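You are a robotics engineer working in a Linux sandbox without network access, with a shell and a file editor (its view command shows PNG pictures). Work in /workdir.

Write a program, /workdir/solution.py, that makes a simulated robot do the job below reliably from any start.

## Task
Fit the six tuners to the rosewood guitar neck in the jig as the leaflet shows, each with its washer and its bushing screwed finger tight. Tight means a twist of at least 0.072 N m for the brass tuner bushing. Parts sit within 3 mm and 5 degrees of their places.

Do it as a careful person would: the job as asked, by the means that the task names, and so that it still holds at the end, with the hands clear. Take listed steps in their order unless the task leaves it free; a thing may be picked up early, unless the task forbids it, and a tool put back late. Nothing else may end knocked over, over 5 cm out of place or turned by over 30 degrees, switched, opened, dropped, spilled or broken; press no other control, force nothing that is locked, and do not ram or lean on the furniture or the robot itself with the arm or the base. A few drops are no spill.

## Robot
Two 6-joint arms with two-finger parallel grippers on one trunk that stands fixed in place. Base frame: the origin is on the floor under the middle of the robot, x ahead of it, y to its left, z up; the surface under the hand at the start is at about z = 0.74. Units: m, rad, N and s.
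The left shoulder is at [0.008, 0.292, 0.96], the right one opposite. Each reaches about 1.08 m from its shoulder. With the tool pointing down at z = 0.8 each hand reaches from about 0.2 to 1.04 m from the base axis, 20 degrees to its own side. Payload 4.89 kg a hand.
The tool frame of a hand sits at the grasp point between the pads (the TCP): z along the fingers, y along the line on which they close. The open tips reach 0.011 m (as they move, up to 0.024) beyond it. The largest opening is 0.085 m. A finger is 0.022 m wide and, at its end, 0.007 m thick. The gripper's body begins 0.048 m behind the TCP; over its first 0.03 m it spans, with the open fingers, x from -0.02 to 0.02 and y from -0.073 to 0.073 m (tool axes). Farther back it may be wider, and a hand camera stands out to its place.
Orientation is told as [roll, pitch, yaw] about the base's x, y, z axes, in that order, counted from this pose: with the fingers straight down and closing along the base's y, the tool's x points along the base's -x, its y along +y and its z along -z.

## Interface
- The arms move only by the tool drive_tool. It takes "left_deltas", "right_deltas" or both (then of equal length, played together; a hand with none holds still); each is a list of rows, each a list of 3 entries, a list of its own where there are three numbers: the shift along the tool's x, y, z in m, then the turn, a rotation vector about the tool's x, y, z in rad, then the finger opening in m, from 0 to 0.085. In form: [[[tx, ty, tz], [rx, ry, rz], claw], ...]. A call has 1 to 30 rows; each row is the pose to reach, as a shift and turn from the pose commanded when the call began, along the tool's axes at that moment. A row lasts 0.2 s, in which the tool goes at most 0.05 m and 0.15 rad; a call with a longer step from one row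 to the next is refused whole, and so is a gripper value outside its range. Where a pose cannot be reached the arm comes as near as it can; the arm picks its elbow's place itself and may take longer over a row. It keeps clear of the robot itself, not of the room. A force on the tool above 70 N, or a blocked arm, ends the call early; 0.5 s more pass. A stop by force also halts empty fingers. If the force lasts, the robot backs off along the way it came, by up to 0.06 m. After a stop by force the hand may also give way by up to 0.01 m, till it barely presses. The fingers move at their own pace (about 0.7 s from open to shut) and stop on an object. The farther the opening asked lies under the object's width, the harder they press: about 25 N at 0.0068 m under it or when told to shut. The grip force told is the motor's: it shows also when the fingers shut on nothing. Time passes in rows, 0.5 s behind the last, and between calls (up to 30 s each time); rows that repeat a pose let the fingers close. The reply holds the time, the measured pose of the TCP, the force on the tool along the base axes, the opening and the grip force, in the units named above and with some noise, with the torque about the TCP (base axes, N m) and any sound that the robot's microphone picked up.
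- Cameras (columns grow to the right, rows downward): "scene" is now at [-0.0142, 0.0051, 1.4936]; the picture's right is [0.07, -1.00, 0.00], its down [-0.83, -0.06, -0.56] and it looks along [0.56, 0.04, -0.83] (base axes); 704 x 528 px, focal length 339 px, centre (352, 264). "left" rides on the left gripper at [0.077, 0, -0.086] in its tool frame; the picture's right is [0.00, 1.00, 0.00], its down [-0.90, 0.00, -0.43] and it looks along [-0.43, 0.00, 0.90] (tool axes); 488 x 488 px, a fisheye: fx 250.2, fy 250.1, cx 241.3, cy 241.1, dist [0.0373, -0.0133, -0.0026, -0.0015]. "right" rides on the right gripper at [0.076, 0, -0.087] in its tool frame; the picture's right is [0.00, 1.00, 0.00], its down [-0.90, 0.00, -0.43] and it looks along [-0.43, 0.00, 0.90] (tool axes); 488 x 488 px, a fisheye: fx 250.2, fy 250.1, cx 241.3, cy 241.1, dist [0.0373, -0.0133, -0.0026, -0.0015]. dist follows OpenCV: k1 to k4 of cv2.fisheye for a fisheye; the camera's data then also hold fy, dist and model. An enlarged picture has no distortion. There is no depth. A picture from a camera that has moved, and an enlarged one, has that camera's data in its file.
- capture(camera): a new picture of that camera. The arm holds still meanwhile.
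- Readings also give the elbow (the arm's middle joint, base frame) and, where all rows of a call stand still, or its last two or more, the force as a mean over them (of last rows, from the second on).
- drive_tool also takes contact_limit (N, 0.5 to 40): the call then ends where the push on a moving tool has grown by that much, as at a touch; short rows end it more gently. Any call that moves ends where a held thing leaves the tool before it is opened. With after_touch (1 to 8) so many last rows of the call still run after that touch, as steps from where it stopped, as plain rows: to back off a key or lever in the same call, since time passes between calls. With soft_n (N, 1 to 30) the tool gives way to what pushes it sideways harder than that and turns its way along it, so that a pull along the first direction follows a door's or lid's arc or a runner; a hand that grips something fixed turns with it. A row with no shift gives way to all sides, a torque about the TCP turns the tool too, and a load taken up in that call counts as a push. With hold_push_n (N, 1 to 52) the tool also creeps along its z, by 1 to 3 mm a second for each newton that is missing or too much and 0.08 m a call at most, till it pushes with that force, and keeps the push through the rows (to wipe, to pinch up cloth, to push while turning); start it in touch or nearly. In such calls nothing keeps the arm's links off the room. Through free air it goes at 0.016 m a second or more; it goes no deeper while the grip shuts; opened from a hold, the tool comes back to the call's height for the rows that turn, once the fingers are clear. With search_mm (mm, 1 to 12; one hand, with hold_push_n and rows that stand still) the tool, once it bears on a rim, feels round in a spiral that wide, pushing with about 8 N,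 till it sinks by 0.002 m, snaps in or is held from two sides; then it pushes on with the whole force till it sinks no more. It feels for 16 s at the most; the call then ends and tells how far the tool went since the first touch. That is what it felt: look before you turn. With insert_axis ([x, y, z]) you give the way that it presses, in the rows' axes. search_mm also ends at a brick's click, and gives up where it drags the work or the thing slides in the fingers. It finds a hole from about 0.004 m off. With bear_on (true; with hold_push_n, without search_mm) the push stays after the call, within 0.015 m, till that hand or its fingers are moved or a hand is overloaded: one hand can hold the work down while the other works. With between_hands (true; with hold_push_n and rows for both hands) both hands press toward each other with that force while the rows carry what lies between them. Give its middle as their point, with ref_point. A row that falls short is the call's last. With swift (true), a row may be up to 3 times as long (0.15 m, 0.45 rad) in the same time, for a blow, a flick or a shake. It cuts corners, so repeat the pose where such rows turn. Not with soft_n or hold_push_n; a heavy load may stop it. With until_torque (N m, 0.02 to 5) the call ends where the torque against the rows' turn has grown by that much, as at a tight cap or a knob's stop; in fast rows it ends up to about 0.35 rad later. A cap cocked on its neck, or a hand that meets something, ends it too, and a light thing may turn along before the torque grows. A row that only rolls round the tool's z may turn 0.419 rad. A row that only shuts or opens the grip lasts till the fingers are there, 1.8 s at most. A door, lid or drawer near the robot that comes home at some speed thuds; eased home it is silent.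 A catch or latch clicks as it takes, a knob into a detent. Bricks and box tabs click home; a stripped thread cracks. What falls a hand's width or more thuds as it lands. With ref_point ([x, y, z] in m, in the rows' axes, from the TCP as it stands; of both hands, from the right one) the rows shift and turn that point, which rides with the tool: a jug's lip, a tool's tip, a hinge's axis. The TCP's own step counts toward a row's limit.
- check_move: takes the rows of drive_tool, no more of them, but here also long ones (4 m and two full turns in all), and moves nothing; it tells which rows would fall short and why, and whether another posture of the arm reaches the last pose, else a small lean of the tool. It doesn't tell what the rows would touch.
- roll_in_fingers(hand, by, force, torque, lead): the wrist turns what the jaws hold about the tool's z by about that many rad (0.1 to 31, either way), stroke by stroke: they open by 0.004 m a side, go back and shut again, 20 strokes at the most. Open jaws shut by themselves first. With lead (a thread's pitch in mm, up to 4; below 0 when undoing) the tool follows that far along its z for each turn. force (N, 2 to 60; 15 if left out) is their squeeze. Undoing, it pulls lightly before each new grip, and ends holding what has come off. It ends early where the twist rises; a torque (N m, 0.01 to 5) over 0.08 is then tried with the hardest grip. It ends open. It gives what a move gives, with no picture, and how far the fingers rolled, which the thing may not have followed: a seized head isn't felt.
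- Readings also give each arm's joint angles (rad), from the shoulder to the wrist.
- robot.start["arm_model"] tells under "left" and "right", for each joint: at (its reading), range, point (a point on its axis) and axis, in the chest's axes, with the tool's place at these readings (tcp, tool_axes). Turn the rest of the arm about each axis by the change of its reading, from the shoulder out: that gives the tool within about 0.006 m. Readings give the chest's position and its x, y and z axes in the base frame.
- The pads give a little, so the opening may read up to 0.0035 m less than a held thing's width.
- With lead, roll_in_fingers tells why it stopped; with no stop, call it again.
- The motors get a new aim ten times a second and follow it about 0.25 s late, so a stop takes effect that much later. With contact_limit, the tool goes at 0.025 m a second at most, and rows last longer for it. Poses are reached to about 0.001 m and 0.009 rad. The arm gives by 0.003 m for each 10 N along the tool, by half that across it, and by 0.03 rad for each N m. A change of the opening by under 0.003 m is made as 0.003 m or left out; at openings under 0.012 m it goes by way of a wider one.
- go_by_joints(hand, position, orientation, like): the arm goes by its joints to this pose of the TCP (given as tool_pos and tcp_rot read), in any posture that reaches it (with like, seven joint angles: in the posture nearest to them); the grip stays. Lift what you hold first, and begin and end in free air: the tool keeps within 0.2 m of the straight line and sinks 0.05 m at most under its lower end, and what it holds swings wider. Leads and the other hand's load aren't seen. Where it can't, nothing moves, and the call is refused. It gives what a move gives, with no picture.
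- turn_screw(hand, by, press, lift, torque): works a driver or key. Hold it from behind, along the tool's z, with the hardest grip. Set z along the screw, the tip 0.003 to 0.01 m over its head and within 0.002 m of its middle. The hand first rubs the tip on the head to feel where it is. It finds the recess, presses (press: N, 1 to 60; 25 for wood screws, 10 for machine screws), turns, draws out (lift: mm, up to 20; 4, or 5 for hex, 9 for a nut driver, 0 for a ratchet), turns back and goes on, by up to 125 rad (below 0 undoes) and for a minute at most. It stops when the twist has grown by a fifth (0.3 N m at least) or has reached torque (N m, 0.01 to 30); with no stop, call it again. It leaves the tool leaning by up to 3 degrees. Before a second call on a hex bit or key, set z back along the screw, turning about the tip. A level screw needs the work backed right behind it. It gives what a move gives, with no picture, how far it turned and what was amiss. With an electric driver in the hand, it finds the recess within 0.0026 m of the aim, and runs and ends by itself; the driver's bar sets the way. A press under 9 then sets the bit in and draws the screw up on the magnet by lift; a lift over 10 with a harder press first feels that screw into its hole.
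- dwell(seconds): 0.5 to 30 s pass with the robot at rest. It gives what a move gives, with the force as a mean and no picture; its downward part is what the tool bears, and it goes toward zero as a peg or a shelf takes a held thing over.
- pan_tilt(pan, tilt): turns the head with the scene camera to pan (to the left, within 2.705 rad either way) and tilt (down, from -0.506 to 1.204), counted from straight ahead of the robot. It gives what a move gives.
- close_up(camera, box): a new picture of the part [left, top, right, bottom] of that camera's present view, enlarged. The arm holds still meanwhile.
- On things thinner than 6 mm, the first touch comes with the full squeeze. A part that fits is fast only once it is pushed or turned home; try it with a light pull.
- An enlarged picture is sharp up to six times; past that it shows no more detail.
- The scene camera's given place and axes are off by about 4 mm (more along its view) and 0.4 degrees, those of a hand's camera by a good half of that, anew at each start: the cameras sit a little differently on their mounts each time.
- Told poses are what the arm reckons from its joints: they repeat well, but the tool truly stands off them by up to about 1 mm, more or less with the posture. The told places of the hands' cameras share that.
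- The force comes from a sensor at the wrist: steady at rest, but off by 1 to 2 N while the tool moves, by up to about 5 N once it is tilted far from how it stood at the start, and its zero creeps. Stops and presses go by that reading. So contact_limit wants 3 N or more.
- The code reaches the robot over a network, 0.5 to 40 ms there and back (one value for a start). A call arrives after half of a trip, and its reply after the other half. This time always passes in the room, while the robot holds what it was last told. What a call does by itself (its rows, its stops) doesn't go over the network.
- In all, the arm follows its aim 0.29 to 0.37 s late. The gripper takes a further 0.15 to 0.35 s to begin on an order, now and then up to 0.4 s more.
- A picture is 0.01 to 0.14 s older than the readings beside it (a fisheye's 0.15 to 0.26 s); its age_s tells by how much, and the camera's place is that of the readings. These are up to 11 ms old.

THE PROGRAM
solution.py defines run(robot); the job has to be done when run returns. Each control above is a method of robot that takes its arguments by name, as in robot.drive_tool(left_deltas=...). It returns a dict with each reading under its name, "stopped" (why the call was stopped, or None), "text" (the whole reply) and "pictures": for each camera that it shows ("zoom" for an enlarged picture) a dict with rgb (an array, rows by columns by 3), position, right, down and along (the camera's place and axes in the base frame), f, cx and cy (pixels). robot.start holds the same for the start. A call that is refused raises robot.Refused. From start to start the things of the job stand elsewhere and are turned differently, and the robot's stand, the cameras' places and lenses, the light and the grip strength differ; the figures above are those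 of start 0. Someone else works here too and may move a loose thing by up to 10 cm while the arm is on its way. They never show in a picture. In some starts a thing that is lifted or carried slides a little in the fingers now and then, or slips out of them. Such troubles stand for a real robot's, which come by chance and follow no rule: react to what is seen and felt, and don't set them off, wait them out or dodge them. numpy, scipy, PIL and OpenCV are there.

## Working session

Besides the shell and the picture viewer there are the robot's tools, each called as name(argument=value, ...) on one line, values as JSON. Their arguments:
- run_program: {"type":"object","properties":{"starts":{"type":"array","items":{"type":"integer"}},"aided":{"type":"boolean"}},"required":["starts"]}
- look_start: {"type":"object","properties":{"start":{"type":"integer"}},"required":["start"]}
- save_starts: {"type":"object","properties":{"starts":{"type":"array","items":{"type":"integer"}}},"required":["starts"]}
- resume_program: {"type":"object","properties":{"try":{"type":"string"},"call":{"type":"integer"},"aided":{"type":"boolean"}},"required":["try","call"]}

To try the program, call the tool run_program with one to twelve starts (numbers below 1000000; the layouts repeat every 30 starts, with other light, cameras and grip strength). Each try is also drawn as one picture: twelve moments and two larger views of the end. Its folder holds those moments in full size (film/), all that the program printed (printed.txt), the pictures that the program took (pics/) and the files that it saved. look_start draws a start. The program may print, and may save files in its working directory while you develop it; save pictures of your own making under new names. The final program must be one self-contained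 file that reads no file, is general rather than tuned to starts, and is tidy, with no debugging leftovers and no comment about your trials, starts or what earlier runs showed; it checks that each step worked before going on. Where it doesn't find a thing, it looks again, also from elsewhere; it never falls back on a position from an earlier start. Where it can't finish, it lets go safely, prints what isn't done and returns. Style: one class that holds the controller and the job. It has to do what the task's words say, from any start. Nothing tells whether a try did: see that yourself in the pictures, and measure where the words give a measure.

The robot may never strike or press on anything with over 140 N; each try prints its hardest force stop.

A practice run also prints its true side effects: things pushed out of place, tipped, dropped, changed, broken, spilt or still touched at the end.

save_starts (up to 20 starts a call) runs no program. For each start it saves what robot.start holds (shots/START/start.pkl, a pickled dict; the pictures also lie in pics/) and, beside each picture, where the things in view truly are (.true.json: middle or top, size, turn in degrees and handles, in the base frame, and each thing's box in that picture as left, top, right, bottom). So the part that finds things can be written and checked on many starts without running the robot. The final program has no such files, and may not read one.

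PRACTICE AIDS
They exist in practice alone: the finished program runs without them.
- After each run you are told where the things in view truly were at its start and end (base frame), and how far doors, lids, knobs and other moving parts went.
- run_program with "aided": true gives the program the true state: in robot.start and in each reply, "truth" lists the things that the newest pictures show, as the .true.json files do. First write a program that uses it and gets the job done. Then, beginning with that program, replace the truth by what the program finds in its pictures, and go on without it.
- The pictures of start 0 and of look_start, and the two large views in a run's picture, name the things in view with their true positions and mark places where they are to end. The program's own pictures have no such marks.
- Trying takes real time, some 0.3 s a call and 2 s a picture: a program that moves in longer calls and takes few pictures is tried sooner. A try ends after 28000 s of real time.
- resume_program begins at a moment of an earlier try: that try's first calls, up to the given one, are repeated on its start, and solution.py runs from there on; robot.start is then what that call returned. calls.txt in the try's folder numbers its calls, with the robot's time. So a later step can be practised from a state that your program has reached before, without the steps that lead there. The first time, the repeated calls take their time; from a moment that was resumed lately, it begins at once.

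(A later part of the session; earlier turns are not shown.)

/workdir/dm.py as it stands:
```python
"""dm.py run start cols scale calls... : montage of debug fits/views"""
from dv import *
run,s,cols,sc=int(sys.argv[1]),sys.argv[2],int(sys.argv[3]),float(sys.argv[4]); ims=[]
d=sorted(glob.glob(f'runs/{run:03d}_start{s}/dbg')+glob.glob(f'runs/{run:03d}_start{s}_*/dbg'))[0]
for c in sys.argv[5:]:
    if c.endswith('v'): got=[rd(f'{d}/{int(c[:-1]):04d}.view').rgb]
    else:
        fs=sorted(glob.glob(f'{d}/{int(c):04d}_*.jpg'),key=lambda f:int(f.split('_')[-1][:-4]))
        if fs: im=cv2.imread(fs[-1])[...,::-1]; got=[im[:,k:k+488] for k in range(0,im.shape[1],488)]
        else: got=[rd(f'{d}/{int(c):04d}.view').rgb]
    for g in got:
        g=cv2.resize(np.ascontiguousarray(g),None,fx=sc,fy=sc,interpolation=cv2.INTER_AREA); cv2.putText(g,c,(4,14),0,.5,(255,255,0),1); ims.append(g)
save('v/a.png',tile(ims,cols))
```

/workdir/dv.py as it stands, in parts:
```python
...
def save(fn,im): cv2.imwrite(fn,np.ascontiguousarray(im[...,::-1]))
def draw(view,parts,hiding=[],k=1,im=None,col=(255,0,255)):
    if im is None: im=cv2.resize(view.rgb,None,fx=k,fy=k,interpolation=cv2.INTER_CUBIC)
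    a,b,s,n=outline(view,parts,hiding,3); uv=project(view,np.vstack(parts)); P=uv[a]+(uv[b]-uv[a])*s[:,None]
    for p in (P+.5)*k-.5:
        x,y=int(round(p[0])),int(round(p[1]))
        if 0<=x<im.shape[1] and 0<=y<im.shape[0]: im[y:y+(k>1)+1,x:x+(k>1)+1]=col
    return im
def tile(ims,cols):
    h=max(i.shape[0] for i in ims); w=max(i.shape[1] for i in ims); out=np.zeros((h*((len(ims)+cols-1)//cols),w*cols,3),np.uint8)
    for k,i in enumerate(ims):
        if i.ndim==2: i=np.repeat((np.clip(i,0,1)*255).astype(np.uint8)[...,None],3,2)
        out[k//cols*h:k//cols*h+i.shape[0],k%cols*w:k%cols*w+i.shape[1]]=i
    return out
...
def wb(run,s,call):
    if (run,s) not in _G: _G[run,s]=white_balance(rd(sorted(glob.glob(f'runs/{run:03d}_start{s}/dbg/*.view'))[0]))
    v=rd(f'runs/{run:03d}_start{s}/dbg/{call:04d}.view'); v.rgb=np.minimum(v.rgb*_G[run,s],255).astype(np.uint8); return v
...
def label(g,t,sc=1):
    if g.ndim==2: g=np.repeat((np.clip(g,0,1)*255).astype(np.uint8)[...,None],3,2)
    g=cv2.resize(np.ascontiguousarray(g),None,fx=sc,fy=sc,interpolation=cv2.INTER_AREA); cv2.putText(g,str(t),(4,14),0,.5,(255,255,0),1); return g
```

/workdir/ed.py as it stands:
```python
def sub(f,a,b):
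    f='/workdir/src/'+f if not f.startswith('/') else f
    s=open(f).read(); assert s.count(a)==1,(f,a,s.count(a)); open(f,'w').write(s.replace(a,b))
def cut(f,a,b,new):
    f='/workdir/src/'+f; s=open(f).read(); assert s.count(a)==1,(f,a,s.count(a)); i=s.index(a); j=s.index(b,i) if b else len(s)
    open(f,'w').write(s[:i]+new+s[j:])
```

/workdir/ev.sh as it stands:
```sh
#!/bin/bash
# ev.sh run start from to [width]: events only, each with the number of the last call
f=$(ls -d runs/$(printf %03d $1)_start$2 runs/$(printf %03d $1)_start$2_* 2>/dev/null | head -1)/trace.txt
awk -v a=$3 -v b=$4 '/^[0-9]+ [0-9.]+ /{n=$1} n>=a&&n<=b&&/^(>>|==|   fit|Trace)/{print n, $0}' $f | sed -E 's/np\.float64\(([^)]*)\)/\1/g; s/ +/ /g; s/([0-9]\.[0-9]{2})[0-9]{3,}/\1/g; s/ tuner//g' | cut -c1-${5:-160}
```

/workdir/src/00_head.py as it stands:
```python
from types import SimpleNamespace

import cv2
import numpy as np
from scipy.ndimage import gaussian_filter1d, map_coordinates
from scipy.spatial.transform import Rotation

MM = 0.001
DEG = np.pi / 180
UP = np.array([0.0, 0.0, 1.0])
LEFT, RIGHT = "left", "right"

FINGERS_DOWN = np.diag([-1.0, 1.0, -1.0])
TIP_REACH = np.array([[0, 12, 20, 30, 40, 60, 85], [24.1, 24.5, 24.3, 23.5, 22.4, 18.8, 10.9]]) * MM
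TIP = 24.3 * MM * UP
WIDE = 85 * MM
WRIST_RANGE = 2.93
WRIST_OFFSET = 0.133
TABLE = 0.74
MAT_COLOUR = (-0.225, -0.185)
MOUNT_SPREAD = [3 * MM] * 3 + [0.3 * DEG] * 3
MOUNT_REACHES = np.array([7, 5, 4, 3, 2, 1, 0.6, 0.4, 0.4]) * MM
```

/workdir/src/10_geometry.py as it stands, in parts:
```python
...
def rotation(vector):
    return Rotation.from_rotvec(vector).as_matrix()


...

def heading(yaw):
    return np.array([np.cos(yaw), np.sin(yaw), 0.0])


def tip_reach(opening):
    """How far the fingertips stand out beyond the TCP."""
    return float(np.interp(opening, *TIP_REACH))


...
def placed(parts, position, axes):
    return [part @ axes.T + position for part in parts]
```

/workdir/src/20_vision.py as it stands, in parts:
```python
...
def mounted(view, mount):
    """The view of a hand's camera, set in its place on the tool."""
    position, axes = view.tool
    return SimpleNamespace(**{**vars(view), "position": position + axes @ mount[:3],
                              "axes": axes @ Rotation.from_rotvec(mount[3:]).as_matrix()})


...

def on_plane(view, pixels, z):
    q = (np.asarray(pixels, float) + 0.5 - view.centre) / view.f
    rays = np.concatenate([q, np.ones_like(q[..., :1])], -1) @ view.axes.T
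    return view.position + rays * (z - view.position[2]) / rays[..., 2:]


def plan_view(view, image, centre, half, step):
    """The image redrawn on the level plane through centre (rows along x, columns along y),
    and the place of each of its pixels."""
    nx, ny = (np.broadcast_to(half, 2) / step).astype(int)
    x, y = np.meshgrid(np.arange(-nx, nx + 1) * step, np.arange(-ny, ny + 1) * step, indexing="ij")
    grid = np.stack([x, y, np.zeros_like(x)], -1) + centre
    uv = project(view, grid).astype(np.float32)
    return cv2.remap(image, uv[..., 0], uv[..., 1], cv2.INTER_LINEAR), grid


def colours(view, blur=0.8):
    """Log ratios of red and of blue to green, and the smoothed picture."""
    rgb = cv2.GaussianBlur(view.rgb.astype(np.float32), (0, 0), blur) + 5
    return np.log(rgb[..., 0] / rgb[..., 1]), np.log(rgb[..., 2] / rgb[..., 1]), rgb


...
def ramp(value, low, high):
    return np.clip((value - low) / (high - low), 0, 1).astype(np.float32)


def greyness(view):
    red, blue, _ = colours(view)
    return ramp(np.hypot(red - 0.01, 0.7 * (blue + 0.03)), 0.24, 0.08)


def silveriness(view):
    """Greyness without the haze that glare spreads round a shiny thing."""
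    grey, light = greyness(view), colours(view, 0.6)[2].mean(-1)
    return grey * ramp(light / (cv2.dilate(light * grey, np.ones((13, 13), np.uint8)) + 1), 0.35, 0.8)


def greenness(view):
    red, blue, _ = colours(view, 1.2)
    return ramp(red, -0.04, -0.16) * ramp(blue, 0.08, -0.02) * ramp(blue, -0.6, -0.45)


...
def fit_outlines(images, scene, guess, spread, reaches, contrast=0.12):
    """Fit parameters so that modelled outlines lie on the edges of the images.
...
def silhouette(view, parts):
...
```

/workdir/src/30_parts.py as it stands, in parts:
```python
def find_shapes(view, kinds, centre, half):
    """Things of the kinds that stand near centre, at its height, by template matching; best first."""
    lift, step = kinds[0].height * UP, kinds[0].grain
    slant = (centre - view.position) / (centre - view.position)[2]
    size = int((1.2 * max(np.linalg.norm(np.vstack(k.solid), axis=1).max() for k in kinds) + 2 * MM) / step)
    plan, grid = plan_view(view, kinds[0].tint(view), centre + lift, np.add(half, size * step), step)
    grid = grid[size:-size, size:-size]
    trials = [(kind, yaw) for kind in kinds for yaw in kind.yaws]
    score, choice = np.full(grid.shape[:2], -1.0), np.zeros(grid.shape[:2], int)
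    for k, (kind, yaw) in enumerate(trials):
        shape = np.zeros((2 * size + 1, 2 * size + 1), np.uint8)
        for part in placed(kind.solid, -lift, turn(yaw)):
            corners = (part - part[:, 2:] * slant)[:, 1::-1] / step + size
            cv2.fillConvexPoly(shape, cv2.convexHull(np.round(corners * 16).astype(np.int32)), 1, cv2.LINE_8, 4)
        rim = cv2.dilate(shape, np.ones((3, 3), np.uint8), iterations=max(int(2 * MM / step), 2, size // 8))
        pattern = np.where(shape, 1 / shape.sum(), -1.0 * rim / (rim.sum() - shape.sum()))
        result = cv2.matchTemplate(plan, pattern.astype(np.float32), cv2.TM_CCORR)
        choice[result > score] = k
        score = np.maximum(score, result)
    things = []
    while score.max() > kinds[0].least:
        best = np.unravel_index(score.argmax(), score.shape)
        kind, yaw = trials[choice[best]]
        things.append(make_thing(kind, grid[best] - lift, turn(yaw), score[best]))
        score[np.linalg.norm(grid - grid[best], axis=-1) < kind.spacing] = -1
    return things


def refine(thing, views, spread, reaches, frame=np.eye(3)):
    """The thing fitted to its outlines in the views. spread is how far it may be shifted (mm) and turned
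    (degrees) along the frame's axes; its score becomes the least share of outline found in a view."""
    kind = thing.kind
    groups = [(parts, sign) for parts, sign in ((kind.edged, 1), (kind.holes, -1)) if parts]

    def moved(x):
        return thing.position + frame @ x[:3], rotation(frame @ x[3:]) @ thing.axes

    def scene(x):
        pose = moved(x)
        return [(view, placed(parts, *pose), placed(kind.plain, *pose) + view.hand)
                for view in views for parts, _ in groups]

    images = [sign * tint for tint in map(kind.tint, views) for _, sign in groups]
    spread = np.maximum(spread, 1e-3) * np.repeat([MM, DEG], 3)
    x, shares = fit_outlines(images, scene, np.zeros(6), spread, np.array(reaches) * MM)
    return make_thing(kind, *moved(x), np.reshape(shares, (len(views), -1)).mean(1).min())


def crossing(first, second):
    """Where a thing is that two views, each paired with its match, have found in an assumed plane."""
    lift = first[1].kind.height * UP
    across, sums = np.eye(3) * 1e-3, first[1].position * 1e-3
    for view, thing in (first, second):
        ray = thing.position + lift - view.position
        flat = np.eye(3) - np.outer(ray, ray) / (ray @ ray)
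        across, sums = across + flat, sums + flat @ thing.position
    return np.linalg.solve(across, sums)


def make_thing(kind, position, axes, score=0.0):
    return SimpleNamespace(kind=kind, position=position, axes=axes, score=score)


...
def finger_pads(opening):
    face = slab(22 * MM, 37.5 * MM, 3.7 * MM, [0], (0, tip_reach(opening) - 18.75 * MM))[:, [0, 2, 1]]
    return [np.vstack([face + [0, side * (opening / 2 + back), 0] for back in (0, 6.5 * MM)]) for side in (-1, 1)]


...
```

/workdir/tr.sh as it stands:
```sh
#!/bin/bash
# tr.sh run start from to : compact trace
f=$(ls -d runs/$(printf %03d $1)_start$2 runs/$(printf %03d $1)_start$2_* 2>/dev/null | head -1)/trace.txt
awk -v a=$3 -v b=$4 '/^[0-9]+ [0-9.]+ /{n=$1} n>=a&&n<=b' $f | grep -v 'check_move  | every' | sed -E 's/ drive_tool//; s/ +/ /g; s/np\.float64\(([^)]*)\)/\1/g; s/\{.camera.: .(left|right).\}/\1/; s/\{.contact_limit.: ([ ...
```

```bash
cd /workdir; ./ev.sh 28 9 40 80 200; echo; ./ev.sh 28 10 270 330 200; ./tr.sh 28 10 296 313 220 | grep -v '^T\| fit'
```

```text
45 fit 0045_3 [ 0.63 -2.77 0.22 1.84 -0.83 -2.22 -0.12] [1. 0.93]
45 == checkpoint 45 ('fit_tuner', (0,))
49 >> seen [('treble', [0.262, 0.289, 0.749], 0.74), ('treble', [0.263, 0.23, 0.749], 0.74), ('treble', [0.428, 0.332, 0.749], 0.72), ('bass', [0.339, 0.396, 0.749], 0.6), ('bass', [0.402, 0.336, 0.74
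53 fit 0053_4 [ 0.83 0.49 0. -0. 0. -36.01] [0.74]
58 fit 0058_5 [ 0.33 0.02 -0.76 0. 0. -18.13] [0.74 0.99]
58 >> fits [('bass', 1.8, 0.74)]
58 fit 0058_6 [-0.22 0.36 0. -0. 0. 6.63] [0.9]
58 fit 0058_7 [-0. -0. 0. -0. 0. 0.22] [0.9]
67 fit 0067_8 [ -0.09 -0.05 0.79 -1.09 -62.15 -4.8 ] [0.98]
67 >> held [-0.1282 -0.0544 30.5899] 0.98
75 >> depth [-0.0838 0.0453 -1.3486]

273 >> seen [('bass', [0.213, 0.301, 0.749], 0.5), ('bass', [0.499, 0.282, 0.749], 0.63)]
276 >> seen [('bass', [0.213, 0.301, 0.749], 0.5), ('bass', [0.499, 0.282, 0.749], 0.63), ('treble', [0.222, 0.205, 0.749], 0.5)]
280 >> TROUBLE no loose treble is to be seen
281 == checkpoint 281 ('fit_tuner', (5,))
284 >> seen [('bass', [0.213, 0.301, 0.749], 0.5), ('bass', [0.499, 0.282, 0.749], 0.63), ('treble', [0.475, 0.284, 0.749], 0.54)]
287 fit 0287_38 [ 0.49 -0.23 0. 0. -0. 0.99] [0.78]
291 fit 0291_39 [ -0.07 0.2 0.57 -0. -0. -11.79] [0.7 0.95]
291 >> fits [('treble', 0.6, 0.7)]
291 fit 0291_40 [-0.39 0.04 0. -0. 0. 5.51] [0.98]
291 fit 0291_41 [-0. 0. 0. -0. 0. 0.03] [0.98]
301 fit 0301_42 [ 0.01 -0.93 0.01 0.98 -2.96 -189.52] [0.73]
301 >> held [-0.6162 -0.9092 29.4113] 0.72
306 >> depth [ 0.4334 -0.2079 -1.6859]
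313 fit 0313_43 [ 1.12 -0.19 -1.69 0. 0. -7.6 ] [0.67 0.56]
313 >> seated [ 1.1204 -0.1884 -1.689 ] -0.43 0.56
313 >> TROUBLE the treble does not sit in its pocket
313 == checkpoint 313 ('fit_tuner', (5,))
316 fit 0316_44 [ 0.33 -0.63 0. 0. -0. 60.07] [0.58]
320 >> fits []
320 >> TROUBLE the treble has moved
321 == checkpoint 321 ('fit_tuner', (5,))
324 >> seen [('bass', [0.213, 0.301, 0.749], 0.5)]
327 >> seen [('bass', [0.213, 0.301, 0.749], 0.5), ('treble', [0.228, 0.414, 0.749], 0.63)]
296 350.2 l [ 499.9 280.7 818.8 -2946. -2. -4. ] w19.8 g33.0 F[0.4, 1.5, -0.3] M[-0.2, 0.05, -0.02] 
297 351.2 l [ 499.9 280.7 858.6 -2946. -4. -4. ] w19.8 g32.9 F[0.6, 1.5, -1.0] M[-0.21, 0.07, -0.02] 
298 355.8 l [ 467.2 208.1 859.1 -210. -2. -2. ] w19.8 g33.0 F[0.3, 1.0, -0.9] M[-0.14, 0.03, -0.01] 
299 357.1 l [462. 197.2 859.2 197. -2. -9. ] w19.8 g32.9 F[0.4, 1.6, -0.6] M[-0.22, 0.07, -0.03] 
300 358.7 l [462.4 197.6 818.8 197. -2. -9. ] w19.8 g32.2 F[0.0, 1.3, -1.1] M[-0.18, -0.01, -0.01] 
301 358.7 close_up left
>> held [-0.6162 -0.9092 29.4113] 0.7285714285714285
302 360.1 l [462.8 198.4 808.6 9. 0. -2. ] w19.8 g33.1 F[0.3, 1.1, -0.1] M[-0.14, 0.04, -0.02] 
303 361.4 l [461.4 198.5 808.4 9. -9. -11. ] w19.8 g32.5 F[0.2, 1.2, -0.3] M[-0.15, 0.02, -0.02] 
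304 362.6 l [462.6 197.4 808.5 9. 10. 9. ] w19.8 g32.4 F[-0.3, 1.3, -0.6] M[-0.17, -0.05, 0.0] 
305 363.8 l [461.5 198.5 809. 9. -16. -11. ] w19.8 g32.6 F[-0.2, 0.9, -0.6] M[-0.11, -0.04, -0.02] 
306 365.3 CL3.0 l [462. 198.1 804.9 9. -16. -11. ] w19.8 g32.7 F[0.4, 0.9, -0.1] M[-0.18, 0.04, -0.02] | TOUCH
>> depth [ 0.4334 -0.2079 -1.6859]
307 366.5 l [461. 199. 804.9 9. -16. -11. ] w25.9 g0.1 F[0.4, 1.7, -0.4] M[-0.23, 0.05, -0.02] 
308 367.7 l [461. 198.9 804.9 9. -16. -11. ] w25.9 g0.0 F[0.3, 1.5, -0.3] M[-0.2, 0.04, -0.03] 
309 368.9 l [461.2 199.5 849.8 9. -16. -11. ] w25.9 g0.1 F[0.2, 0.6, -0.8] M[-0.07, 0.03, -0.03] 
310 368.9 close_up left
312 371.2 l [ 520. 166.9 868.3 -504. 141. -4. ] w25.9 g0.0 F[0.2, 1.4, -0.8] M[-0.19, 0.03, 0.01] 
313 371.2 close_up left
>> seated [ 1.1204 -0.1884 -1.689 ] -0.4357167208304859 0.56
>> TROUBLE the treble tuner does not sit in its pocket
== checkpoint 313 ('fit_tuner', (5,))
```

```bash
cd /workdir; ./tr.sh 28 9 58 84 220 | grep -v '^T'; grep -h '>> held' runs/028_start9/trace.txt;  python3 dm.py 28 9 3 1 67 79 82
```

```text
58 78.9 close_up left
 fit 0058_5 [ 0.33 0.02 -0.76 0. 0. -18.13] [0.74 0.99]
>> fits [('bass tuner', 1.8, 0.74)]
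 fit 0058_6 [-0.22 0.36 0. -0. 0. 6.63] [0.9]
 fit 0058_7 [-0. -0. 0. -0. 0. 0.22] [0.9]
59 79.9 l [ 339.2 395.7 819. 2049. 0. 0. ] w26.1 g0.1 F[0.1, -0.1, 0.2] M[0.01, 0.01, 0.0] 
60 82.8 CL3.0 l [ 339.4 395.5 778.8 2049. 0. 0. ] w26.1 g0.0 F[0.2, 0.1, 0.0] M[-0.01, 0.03, 0.0] 
61 84.1 l [ 339.4 395.4 778.9 2049. 0. 0. ] w19.9 g34.9 F[-0.1, -0.1, 0.3] M[0.02, -0.02, 0.0] 
62 85.4 l [ 339.4 395.4 778.9 2049. 0. 0. ] w19.9 g35.1 F[0.1, 0.0, 0.4] M[-0.01, 0.02, 0.0] 
63 87.1 l [ 339.4 395.4 819. 2049. 0. 0. ] w19.9 g34.0 F[0.2, 0.1, -0.9] M[-0.01, 0.03, -0.02] 
64 88.2 l [ 339.3 395.4 859.5 2049. 0. 0. ] w19.9 g34.6 F[0.1, 0.2, -0.6] M[-0.03, 0.01, 0.0] 
65 91.8 l [361.1 108.9 858.6 2. -2. 2. ] w19.9 g34.7 F[0.2, 0.2, -0.5] M[-0.04, 0.02, -0.01] 
66 93.3 l [361.2 108.9 819.3 2. -2. 0. ] w19.9 g34.6 F[-0.1, 0.4, 0.2] M[-0.05, -0.02, 0.01] 
67 93.3 close_up left
 fit 0067_8 [ -0.09 -0.05 0.79 -1.09 -62.15 -4.8 ] [0.98]
>> held [-0.1282 -0.0544 30.5899] 0.9838709677419355
68 94.7 l [362.5 109. 810.6 2. 65. 0. ] w19.9 g35.1 F[0.1, -0.2, -0.4] M[0.02, 0.01, 0.0] 
69 96.0 l [363.8 109. 809.3 2. 63. 0. ] w19.9 g34.4 F[-0.6, 0.2, -0.1] M[-0.03, -0.09, 0.01] 
70 97.2 l [363.7 108.8 810.3 2. 54. 9. ] w19.9 g35.1 F[0.0, -0.1, -0.3] M[0.0, -0.02, 0.0] 
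71 98.5 l [362.9 108.7 810.1 2. 71. 9. ] w19.9 g35.0 F[0.3, -0.4, -0.4] M[0.05, 0.02, 0.0] 
72 99.8 l [362.7 108.7 810. 2. 54. 9. ] w19.9 g35.0 F[-0.7, -0.4, -0.8] M[0.05, -0.11, -0.01] 
73 101.1 l [363.9 108.7 810. 3. 71. 17. ] w19.9 g34.7 F[0.1, 0.1, -0.6] M[-0.02, 0.01, -0.02] 
74 102.4 l [363.1 108.9 810.5 1. 54. 9. ] w19.9 g34.2 F[-0.3, -0.3, -0.4] M[0.03, -0.05, -0.01] 
75 104.0 CL3.0 l [363. 108.9 806.6 2. 56. 8. ] w19.9 g34.8 F[-1.3, 0.5, -0.9] M[-0.06, -0.01, -0.01] | TOUCH
>> depth [-0.0838 0.0453 -1.3486]
76 105.7 l [363. 108.9 806.7 2. 56. 8. ] w26.1 g0.0 F[-0.2, 0.7, -0.4] M[-0.1, -0.02, 0.01] 
77 107.0 l [363. 108.9 806.7 2. 56. 8. ] w26.1 g0.0 F[-0.1, 0.5, -0.3] M[-0.06, -0.01, 0.0] 
78 108.3 l [362.7 108.9 851.7 2. 56. 8. ] w26.1 g0.1 F[0.1, 0.1, -0.5] M[-0.02, 0.02, -0.02] 
79 108.3 close_up left
81 111.0 l [ 406.3 63.5 867.9 -798. 139. 3. ] w26.1 g0.1 F[-0.4, 0.0, -0.7] M[0.0, -0.03, -0.01] 
82 111.0 close_up left
 fit 0082_9 [ 0.14 -0.25 0.48 0. 0. -20.17] [0.79 0.71]
>> seated [ 0.1438 -0.2515 0.4812] -1.1558587114951078 0.7058823529411765
== checkpoint 82 ('fit_tuner', (1,))
84 113.8 l [ 463.9 321.4 850.2 -241. 143. 2. ] w26.1 g0.1 F[-0.3, -0.2, -0.2] M[0.03, -0.05, -0.01] 
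>> held [-0.1282 -0.0544 30.5899] 0.9838709677419355
>> held [-0.4019 -0.1632 30.4977] 0.9919354838709677
>> held [-0.1171 -0.1955 29.3819] 0.9919354838709677
>> held [-0.5022 -0.0014 29.5375] 1.0
>> held [-0.0628 -0.0236 29.9263] 0.9767441860465116
```

View /workdir/v/a.png

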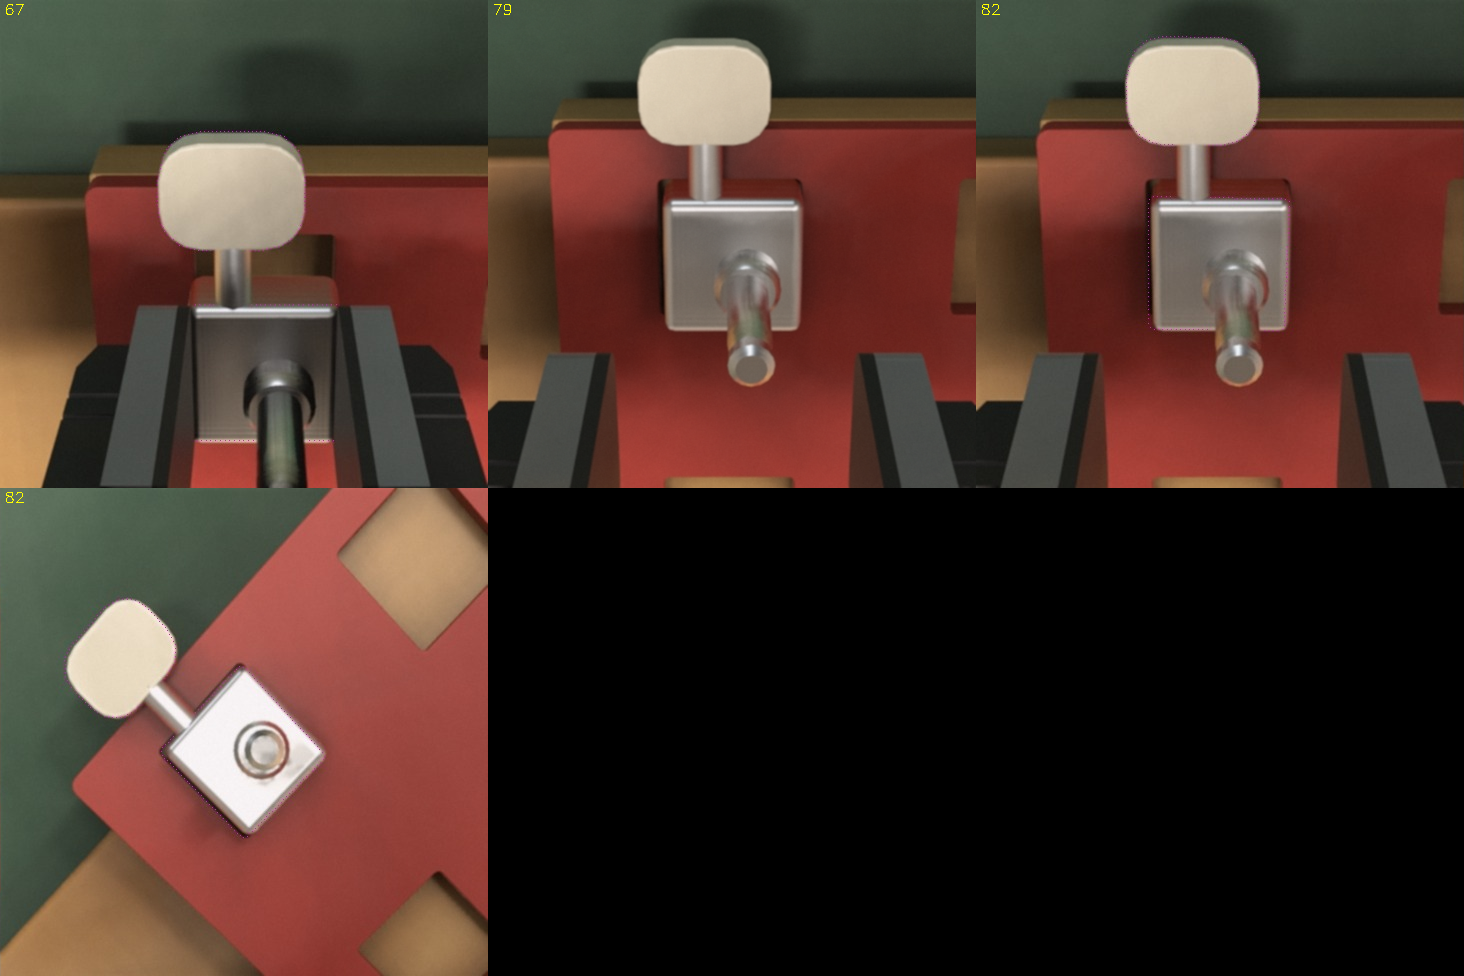

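```bash
cd /workdir; cp -r src src_ctx4; cat > e.py <<'E'
from ed import *
cut('10_geometry.py','def heading','def tip_reach','')
cut('20_vision.py','def on_plane','def plan_view','')
cut('20_vision.py','def greyness','def silveriness','''def greyness(view):
    red, blue, _ = colours(view, 0.6)
    return ramp(np.hypot(red - 0.01, 0.7 * (blue + 0.05)), 0.15, 0.06)


''')
sub('30_parts.py','''    plan, grid = plan_view(view, kinds[0].tint(view), centre + lift, np.add(half, size * step), step)
''','''    image = kinds[0].tint(view) * (1 - silhouette(view, view.hand))
    plan, grid = plan_view(view, image, centre + lift, np.add(half, size * step), step)
''')
cut('30_parts.py','def refine','def crossing','''def refine(thing, views, spread, reaches, frame=np.eye(3)):
    """The thing fitted to its outlines in the views. spread is how far it may be shifted (mm) and turned
    (degrees) along the frame's axes; its score becomes the least share of outline found in a view.
    The arm's errors differ with its posture, so the last view counts and the others may lie a little aside."""
    kind = thing.kind
    groups = [(parts, sign) for parts, sign in ((kind.edged, 1), (kind.holes, -1)) if parts]

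    def moved(x, view):
        aside = np.r_[x[6:], 0] * (view is not views[-1])
        return thing.position + frame @ x[:3] + aside, rotation(frame @ x[3:6]) @ thing.axes

    def scene(x):
        return [(view, placed(parts, *moved(x, view)), placed(kind.plain, *moved(x, view)) + view.hand)
                for view in views for parts, _ in groups]

    images = [sign * tint for tint in map(kind.tint, views) for _, sign in groups]
    spread = np.r_[np.maximum(spread, 1e-3) * np.repeat([MM, DEG], 3), VIEW_ERROR, VIEW_ERROR]
    x, shares = fit_outlines(images, scene, np.zeros(8), spread, np.array(reaches) * MM)
    return make_thing(kind, *moved(x, views[-1]), np.reshape(shares, (len(views), -1)).mean(1).min())


''')
sub('00_head.py','MOUNT_SPREAD =','VIEW_ERROR = 0.4 * MM\nMOUNT_SPREAD =')
E
python3 e.py; cat > t.py <<'E'
from dv import *
# right camera calibration, offline with the new tint
for s in (1,2,3,4,8,9,10,11,13,17,20,21):
    L=[l for l in open(f'runs/028_start{s}/trace.txt') if 'close_up' in l and 'right' in l][:2]
    cs=[int(l.split()[0]) for l in L]; views=[wb(28,s,c) for c in cs]
    v=views[0]; m=np.r_[(v.position-v.tool[0])@v.tool[1],Rotation.from_matrix(v.tool[1].T@v.axes).as_rotvec()]
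    def scene(x): return [(mounted(view,x[:6]),placed(finger_pads(view.opening+x[6]),*view.tool),view.hand[2:]) for view in views]
    out=[]
    for name,t in (('grey',greyness),('ngreen',lambda v:1-greenness(v))):
        x,sh=fit_outlines([t(v) for v in views],scene,[*m,0],MOUNT_SPREAD+[0.3*MM],MOUNT_REACHES)
        out.append(f'{name} {np.round((x-np.r_[m,0])*1000,1)} {np.round(sh,2)}')
    print(s,[round(v.opening*1000,1) for v in views],*out)
    if s in(11,20):
        ims=[]
        for sc in scene(x): ims+=[draw(*sc),greyness(sc[0]),1-greenness(sc[0])]
        save(f'v/c{s}.png',tile([label(i,s,.7) for i in ims],3))
E
python3 t.py
```

```text
1 [45.4, 14.0] grey [-1.2 -4.3  0.8  1.8 -0.9  1.   0.5] [1.   0.95] ngreen [-1.2 -4.3  0.9  1.2 -0.8  1.4  0.4] [1.   0.79]
2 [45.1, 14.1] grey [ 1.2 -0.   0.7 -0.3  1.   3.   0.2] [0.95 0.92] ngreen [ 1.4 -0.1  0.3 -0.4  1.5  2.5  0.2] [0.86 0.71]
3 [45.3, 14.5] grey [-0.5  0.7  1.8  1.9 -0.3 -1.1 -0.3] [1.   0.86] ngreen [-0.4  0.6  1.6  1.9  0.  -2.  -0.3] [1.   0.78]
4 [45.3, 14.4] grey [ 2.3  0.9  0.3  1.7  1.4 -0.2  0. ] [0.9  0.98] ngreen [ 2.5  0.9 -0.2  2.6  0.9 -2.5  0. ] [0.79 0.78]
8 [45.1, 13.9] grey [ 2.8 -0.8  1.9  2.4 -0.4  3.2  0.4] [1. 1.] ngreen [ 2.7 -0.8  1.8  2.7 -0.   3.6  0.3] [0.96 0.81]
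9 [45.2, 14.4] grey [ 0.5 -2.6  0.6  1.8 -0.6  2.6  0.1] [0.97 0.9 ] ngreen [ 0.3 -2.5  0.7  2.7 -1.2  2.7 -0.1] [1.  0.8]
10 [45.1, 14.4] grey [ 0.7 -0.3  4.6  4.  -0.3 -0.3 -0.1] [1.   0.88] ngreen [ 0.8 -0.3  4.2  4.2  0.  -0.6 -0.1] [1.   0.83]
11 [45.1, 13.9] grey [ 4.  -0.8 -7.8  1.9 -1.4  0.5  0.5] [1.   0.98] ngreen [ 3.9 -0.8 -7.8  1.6 -1.3  0.9  0.4] [1.   0.84]
13 [45.2, 14.0] grey [ 3.  -0.9 -1.9  3.3  0.3 -5.6  0.6] [1.   0.92] ngreen [ 2.6 -0.9 -1.5  2.   0.8 -2.5  0.4] [1.  0.8]
17 [45.1, 14.1] grey [-0.4 -0.9  3.2  2.6 -0.  -1.9  0.2] [1.   0.92] ngreen [-0.7 -0.9  3.2  2.  -0.4 -2.   0.1] [1.   0.81]
20 [45.1, 14.1] grey [ 1.6  1.7 -4.3  2.1 -0.6  0.4  0.2] [1.   0.93] ngreen [ 1.6  1.6 -4.3  1.9 -0.3  0.8  0. ] [1.   0.79]
21 [45.2, 14.5] grey [-2.9 -0.5  5.1  2.5 -1.1 -1.4 -0.1] [0.91 0.88] ngreen [-2.9 -0.6  5.3  2.1 -1.3 -2.6 -0.2] [0.79 0.72]
```

View /workdir/v/c20.png

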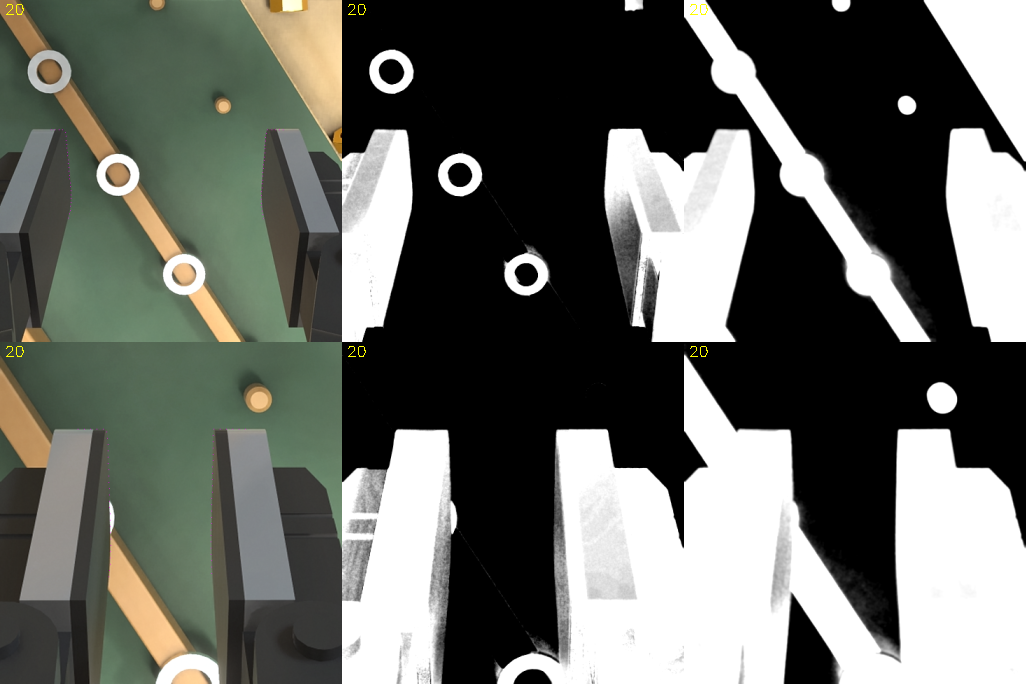

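```bash
cd /workdir; grep -h '>> washer' runs/028_start*/trace.txt | awk '{printf "%.2f ", $NF}'; echo; grep -h '>> neck \[' runs/028_start*/trace.txt | awk '{printf "%.2f ", $NF}'; echo; grep -h '>> head' runs/028_start*/trace.txt | awk '{printf "%.2f ", $NF}'; echo; grep -h '>> seated' runs/028_start*/trace.txt | awk '{printf "%.2f ", $NF}'; echo; grep -h ">> fits.*bushing" runs/028_start*/trace.txt | sed -E "s/>> fits //; s/ bushing//g; s/'//g; s/bushing/flat/" | tr '\n' ' ' | cut -c1-3600
```

```text
0.87 0.88 0.85 0.86 0.87 0.89 0.87 0.87 0.89 0.87 0.90 0.90 0.84 0.86 0.87 0.86 0.87 0.88 0.88 0.89 0.83 0.88 0.88 0.89 0.85 0.87 0.90 0.89 0.85 0.88 0.88 0.89 0.86 0.89 0.88 0.91 0.85 0.87 0.88 0.91 0.84 0.85 0.87 0.88 0.87 
0.93 1.00 0.92 0.73 1.00 0.99 1.00 0.98 
0.87 0.95 0.84 0.82 0.99 0.99 0.99 0.93 0.85 0.82 0.87 1.00 0.82 0.82 0.84 0.94 0.99 0.99 0.85 0.99 0.99 0.99 0.75 0.85 0.98 0.99 0.98 0.83 0.85 0.93 0.83 0.85 0.99 1.00 1.00 0.86 0.96 0.99 0.86 
0.76 0.58 0.72 0.65 0.62 0.56 0.62 0.61 0.60 0.66 0.63 0.56 0.73 0.59 0.77 0.62 0.74 0.66 0.62 0.56 0.68 0.72 0.74 0.71 0.57 0.60 0.62 0.76 0.53 0.76 0.68 0.75 0.73 0.78 0.74 0.79 0.62 0.73 0.63 0.76 0.76 0.68 0.64 0.65 0.62 0.68 0.75 0.73 0.72 0.70 0.68 0.63 0.59 0.75 0.80 0.69 0.70 0.74 0.77 0.71 0.68 0.70 0.62 0.62 
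[(flat, np.float64(-9.0), 0.67), (tilted, np.float64(-9.3), 0.89)] [(flat, np.float64(-0.6), 0.7), (tilted, np.float64(0.2), 0.84)] [(upright, np.float64(-13.9), 0.58), (upended, np.float64(-9.0), 0.98)] [(flat, np.float64(0.1), 0.89), (tilted, np.float64(-0.5), 0.75)] [(flat, np.float64(0.2), 0.8), (tilted, np.float64(-0.1), 0.54)] [(flat, np.float64(-0.2), 0.79), (tilted, np.float64(0.0), 0.65)] [(flat, np.float64(0.1), 0.87), (tilted, np.float64(-0.1), 0.59)] [(flat, np.float64(0.1), 0.8), (tilted, np.float64(-0.3), 0.65)] [(flat, np.float64(0.7), 0.85), (tilted, np.float64(0.7), 0.67)] [(flat, np.float64(0.1), 0.84), (tilted, np.float64(-0.3), 0.7)] [(flat, np.float64(-0.1), 0.88), (tilted, np.float64(0.6), 0.64)] [(flat, np.float64(-0.6), 0.85), (tilted, np.float64(-1.2), 0.62)] [(flat, np.float64(0.1), 0.91), (tilted, np.float64(-0.3), 0.65)] [(upright, np.float64(0.6), 0.78), (upended, np.float64(4.9), 0.46)] [(flat, np.float64(0.5), 0.97), (tilted, np.float64(0.8), 0.73)] [(flat, np.float64(-0.7), 0.42), (tilted, np.float64(1.2), 0.54)] [(flat, np.float64(0.4), 0.85), (tilted, np.float64(-0.1), 0.54)] [(flat, np.float64(0.0), 0.77), (tilted, np.float64(-0.0), 0.84)] [(flat, np.float64(-1.3), 0.47), (tilted, np.float64(-0.4), 0.88)] [(flat, np.float64(0.7), 0.88), (tilted, np.float64(0.2), 0.61)] [(flat, np.float64(-8.6), 0.66), (tilted, np.float64(-9.3), 0.45)] [(flat, np.float64(0.9), 0.88), (tilted, np.float64(0.4), 0.61)] [(flat, np.float64(0.3), 0.55), (tilted, np.float64(-0.5), 0.43)] [(flat, np.float64(0.9), 0.92), (tilted, np.float64(0.4), 0.51)] [(flat, np.float64(0.2), 0.93), (tilted, np.float64(-0.9), 0.72)] [(flat, np.float64(0.4), 0.88), (tilted, np.float64(1.1), 0.73)] [(flat, np.float64(0.3), 0.95), (tilted, np.float64(-0.2), 0.45)] [(flat, np.float64(-0.4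), 0.86), (tilted, np.float64(-0.6), 0.71)] [(flat, np.float64(0.6), 0.83), (tilted, np.float64(0.6), 0.66)] [(flat, np.float64(0.1), 0.85), (tilted, np.float64(-0.1), 0.64)] [(flat, np.float64(0.0), 0.88), (tilted, np.float64(0.8), 0.55)] [(flat, np.float64(0.5), 0.76), (tilted, np.float64(1.2), 0.77)] [(flat, np.float64(0.6), 0.76), (tilted, np.float64(0.4), 0.65)] [(flat, np.float64(-0.8), 0.89), (tilted, np.float64(0.3), 0.83)] [(flat, np.float64(0.8), 0.71), (tilted, np.float64(0.8), 0.69)] [(flat, np.float64(-0.0), 0.86), (tilted, np.float64(-1.0), 0.73)] [(flat, np.float64(0.0), 0.8), (tilted, np.float64(0.5), 0.59)] [(flat, np.float64(-0.2), 0.84), (tilted, np.float64(-0.8), 0.66)] [(flat, np.float64(0.6), 0.9), (tilted, np.float64(-0.6), 0.72)] [(flat, np.float64(0.8), 0.81), (tilted, np.float64(0.7), 0.68)] [(flat, np.float64(-9.1), 0.77), (tilted, np.float64(-8.8), 0.92)] [(flat, np.float64(0.2), 0.9), (tilted, np.float64(-0.1), 0.58)] [(flat, np.float64(-8.7), 0.84), (tilted, np.float64(-9.4), 0.51)] [(flat, np.float64(0.1), 0.86), (tilted, np.float64(-0.1), 0.62)] [(flat, np.float64(-0.3), 0.9), (tilted, np.float64(-1.2), 0.7)] [(flat, np.float64(-0.1), 0.88), (tilted, np.float64(-0.5), 0.59)] [(flat, np.float64(0.1), 0.94), (tilted, np.float64(-0.5), 0.75)] [(flat, np.float64(0.8), 0.79), (tilted, np.float64(0.4), 0.55)] [(flat, np.float64(0.6), 0.97), (tilted, np.float64(0.7), 0.76)] [(flat, np.float64(-0.5), 0.87), (tilted, np.float64(-0.4), 0.68)] [(flat, np.float64(0.6), 0.95), (tilted, np.float64(-0.2), 0.75)] [(flat, np.float64(0.8), 0.8), (tilted, np.float64(0.0), 0.54)] [(flat, np.float64(-0.6), 0.91), (tilted, np.float64(-0.1), 0.8)] [(flat, np.float64(-0.1), 0.94), (tilted, np.float64(-0.5), 0.55)] [(upright, np.float64(1.0), 0.75), (upen
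```

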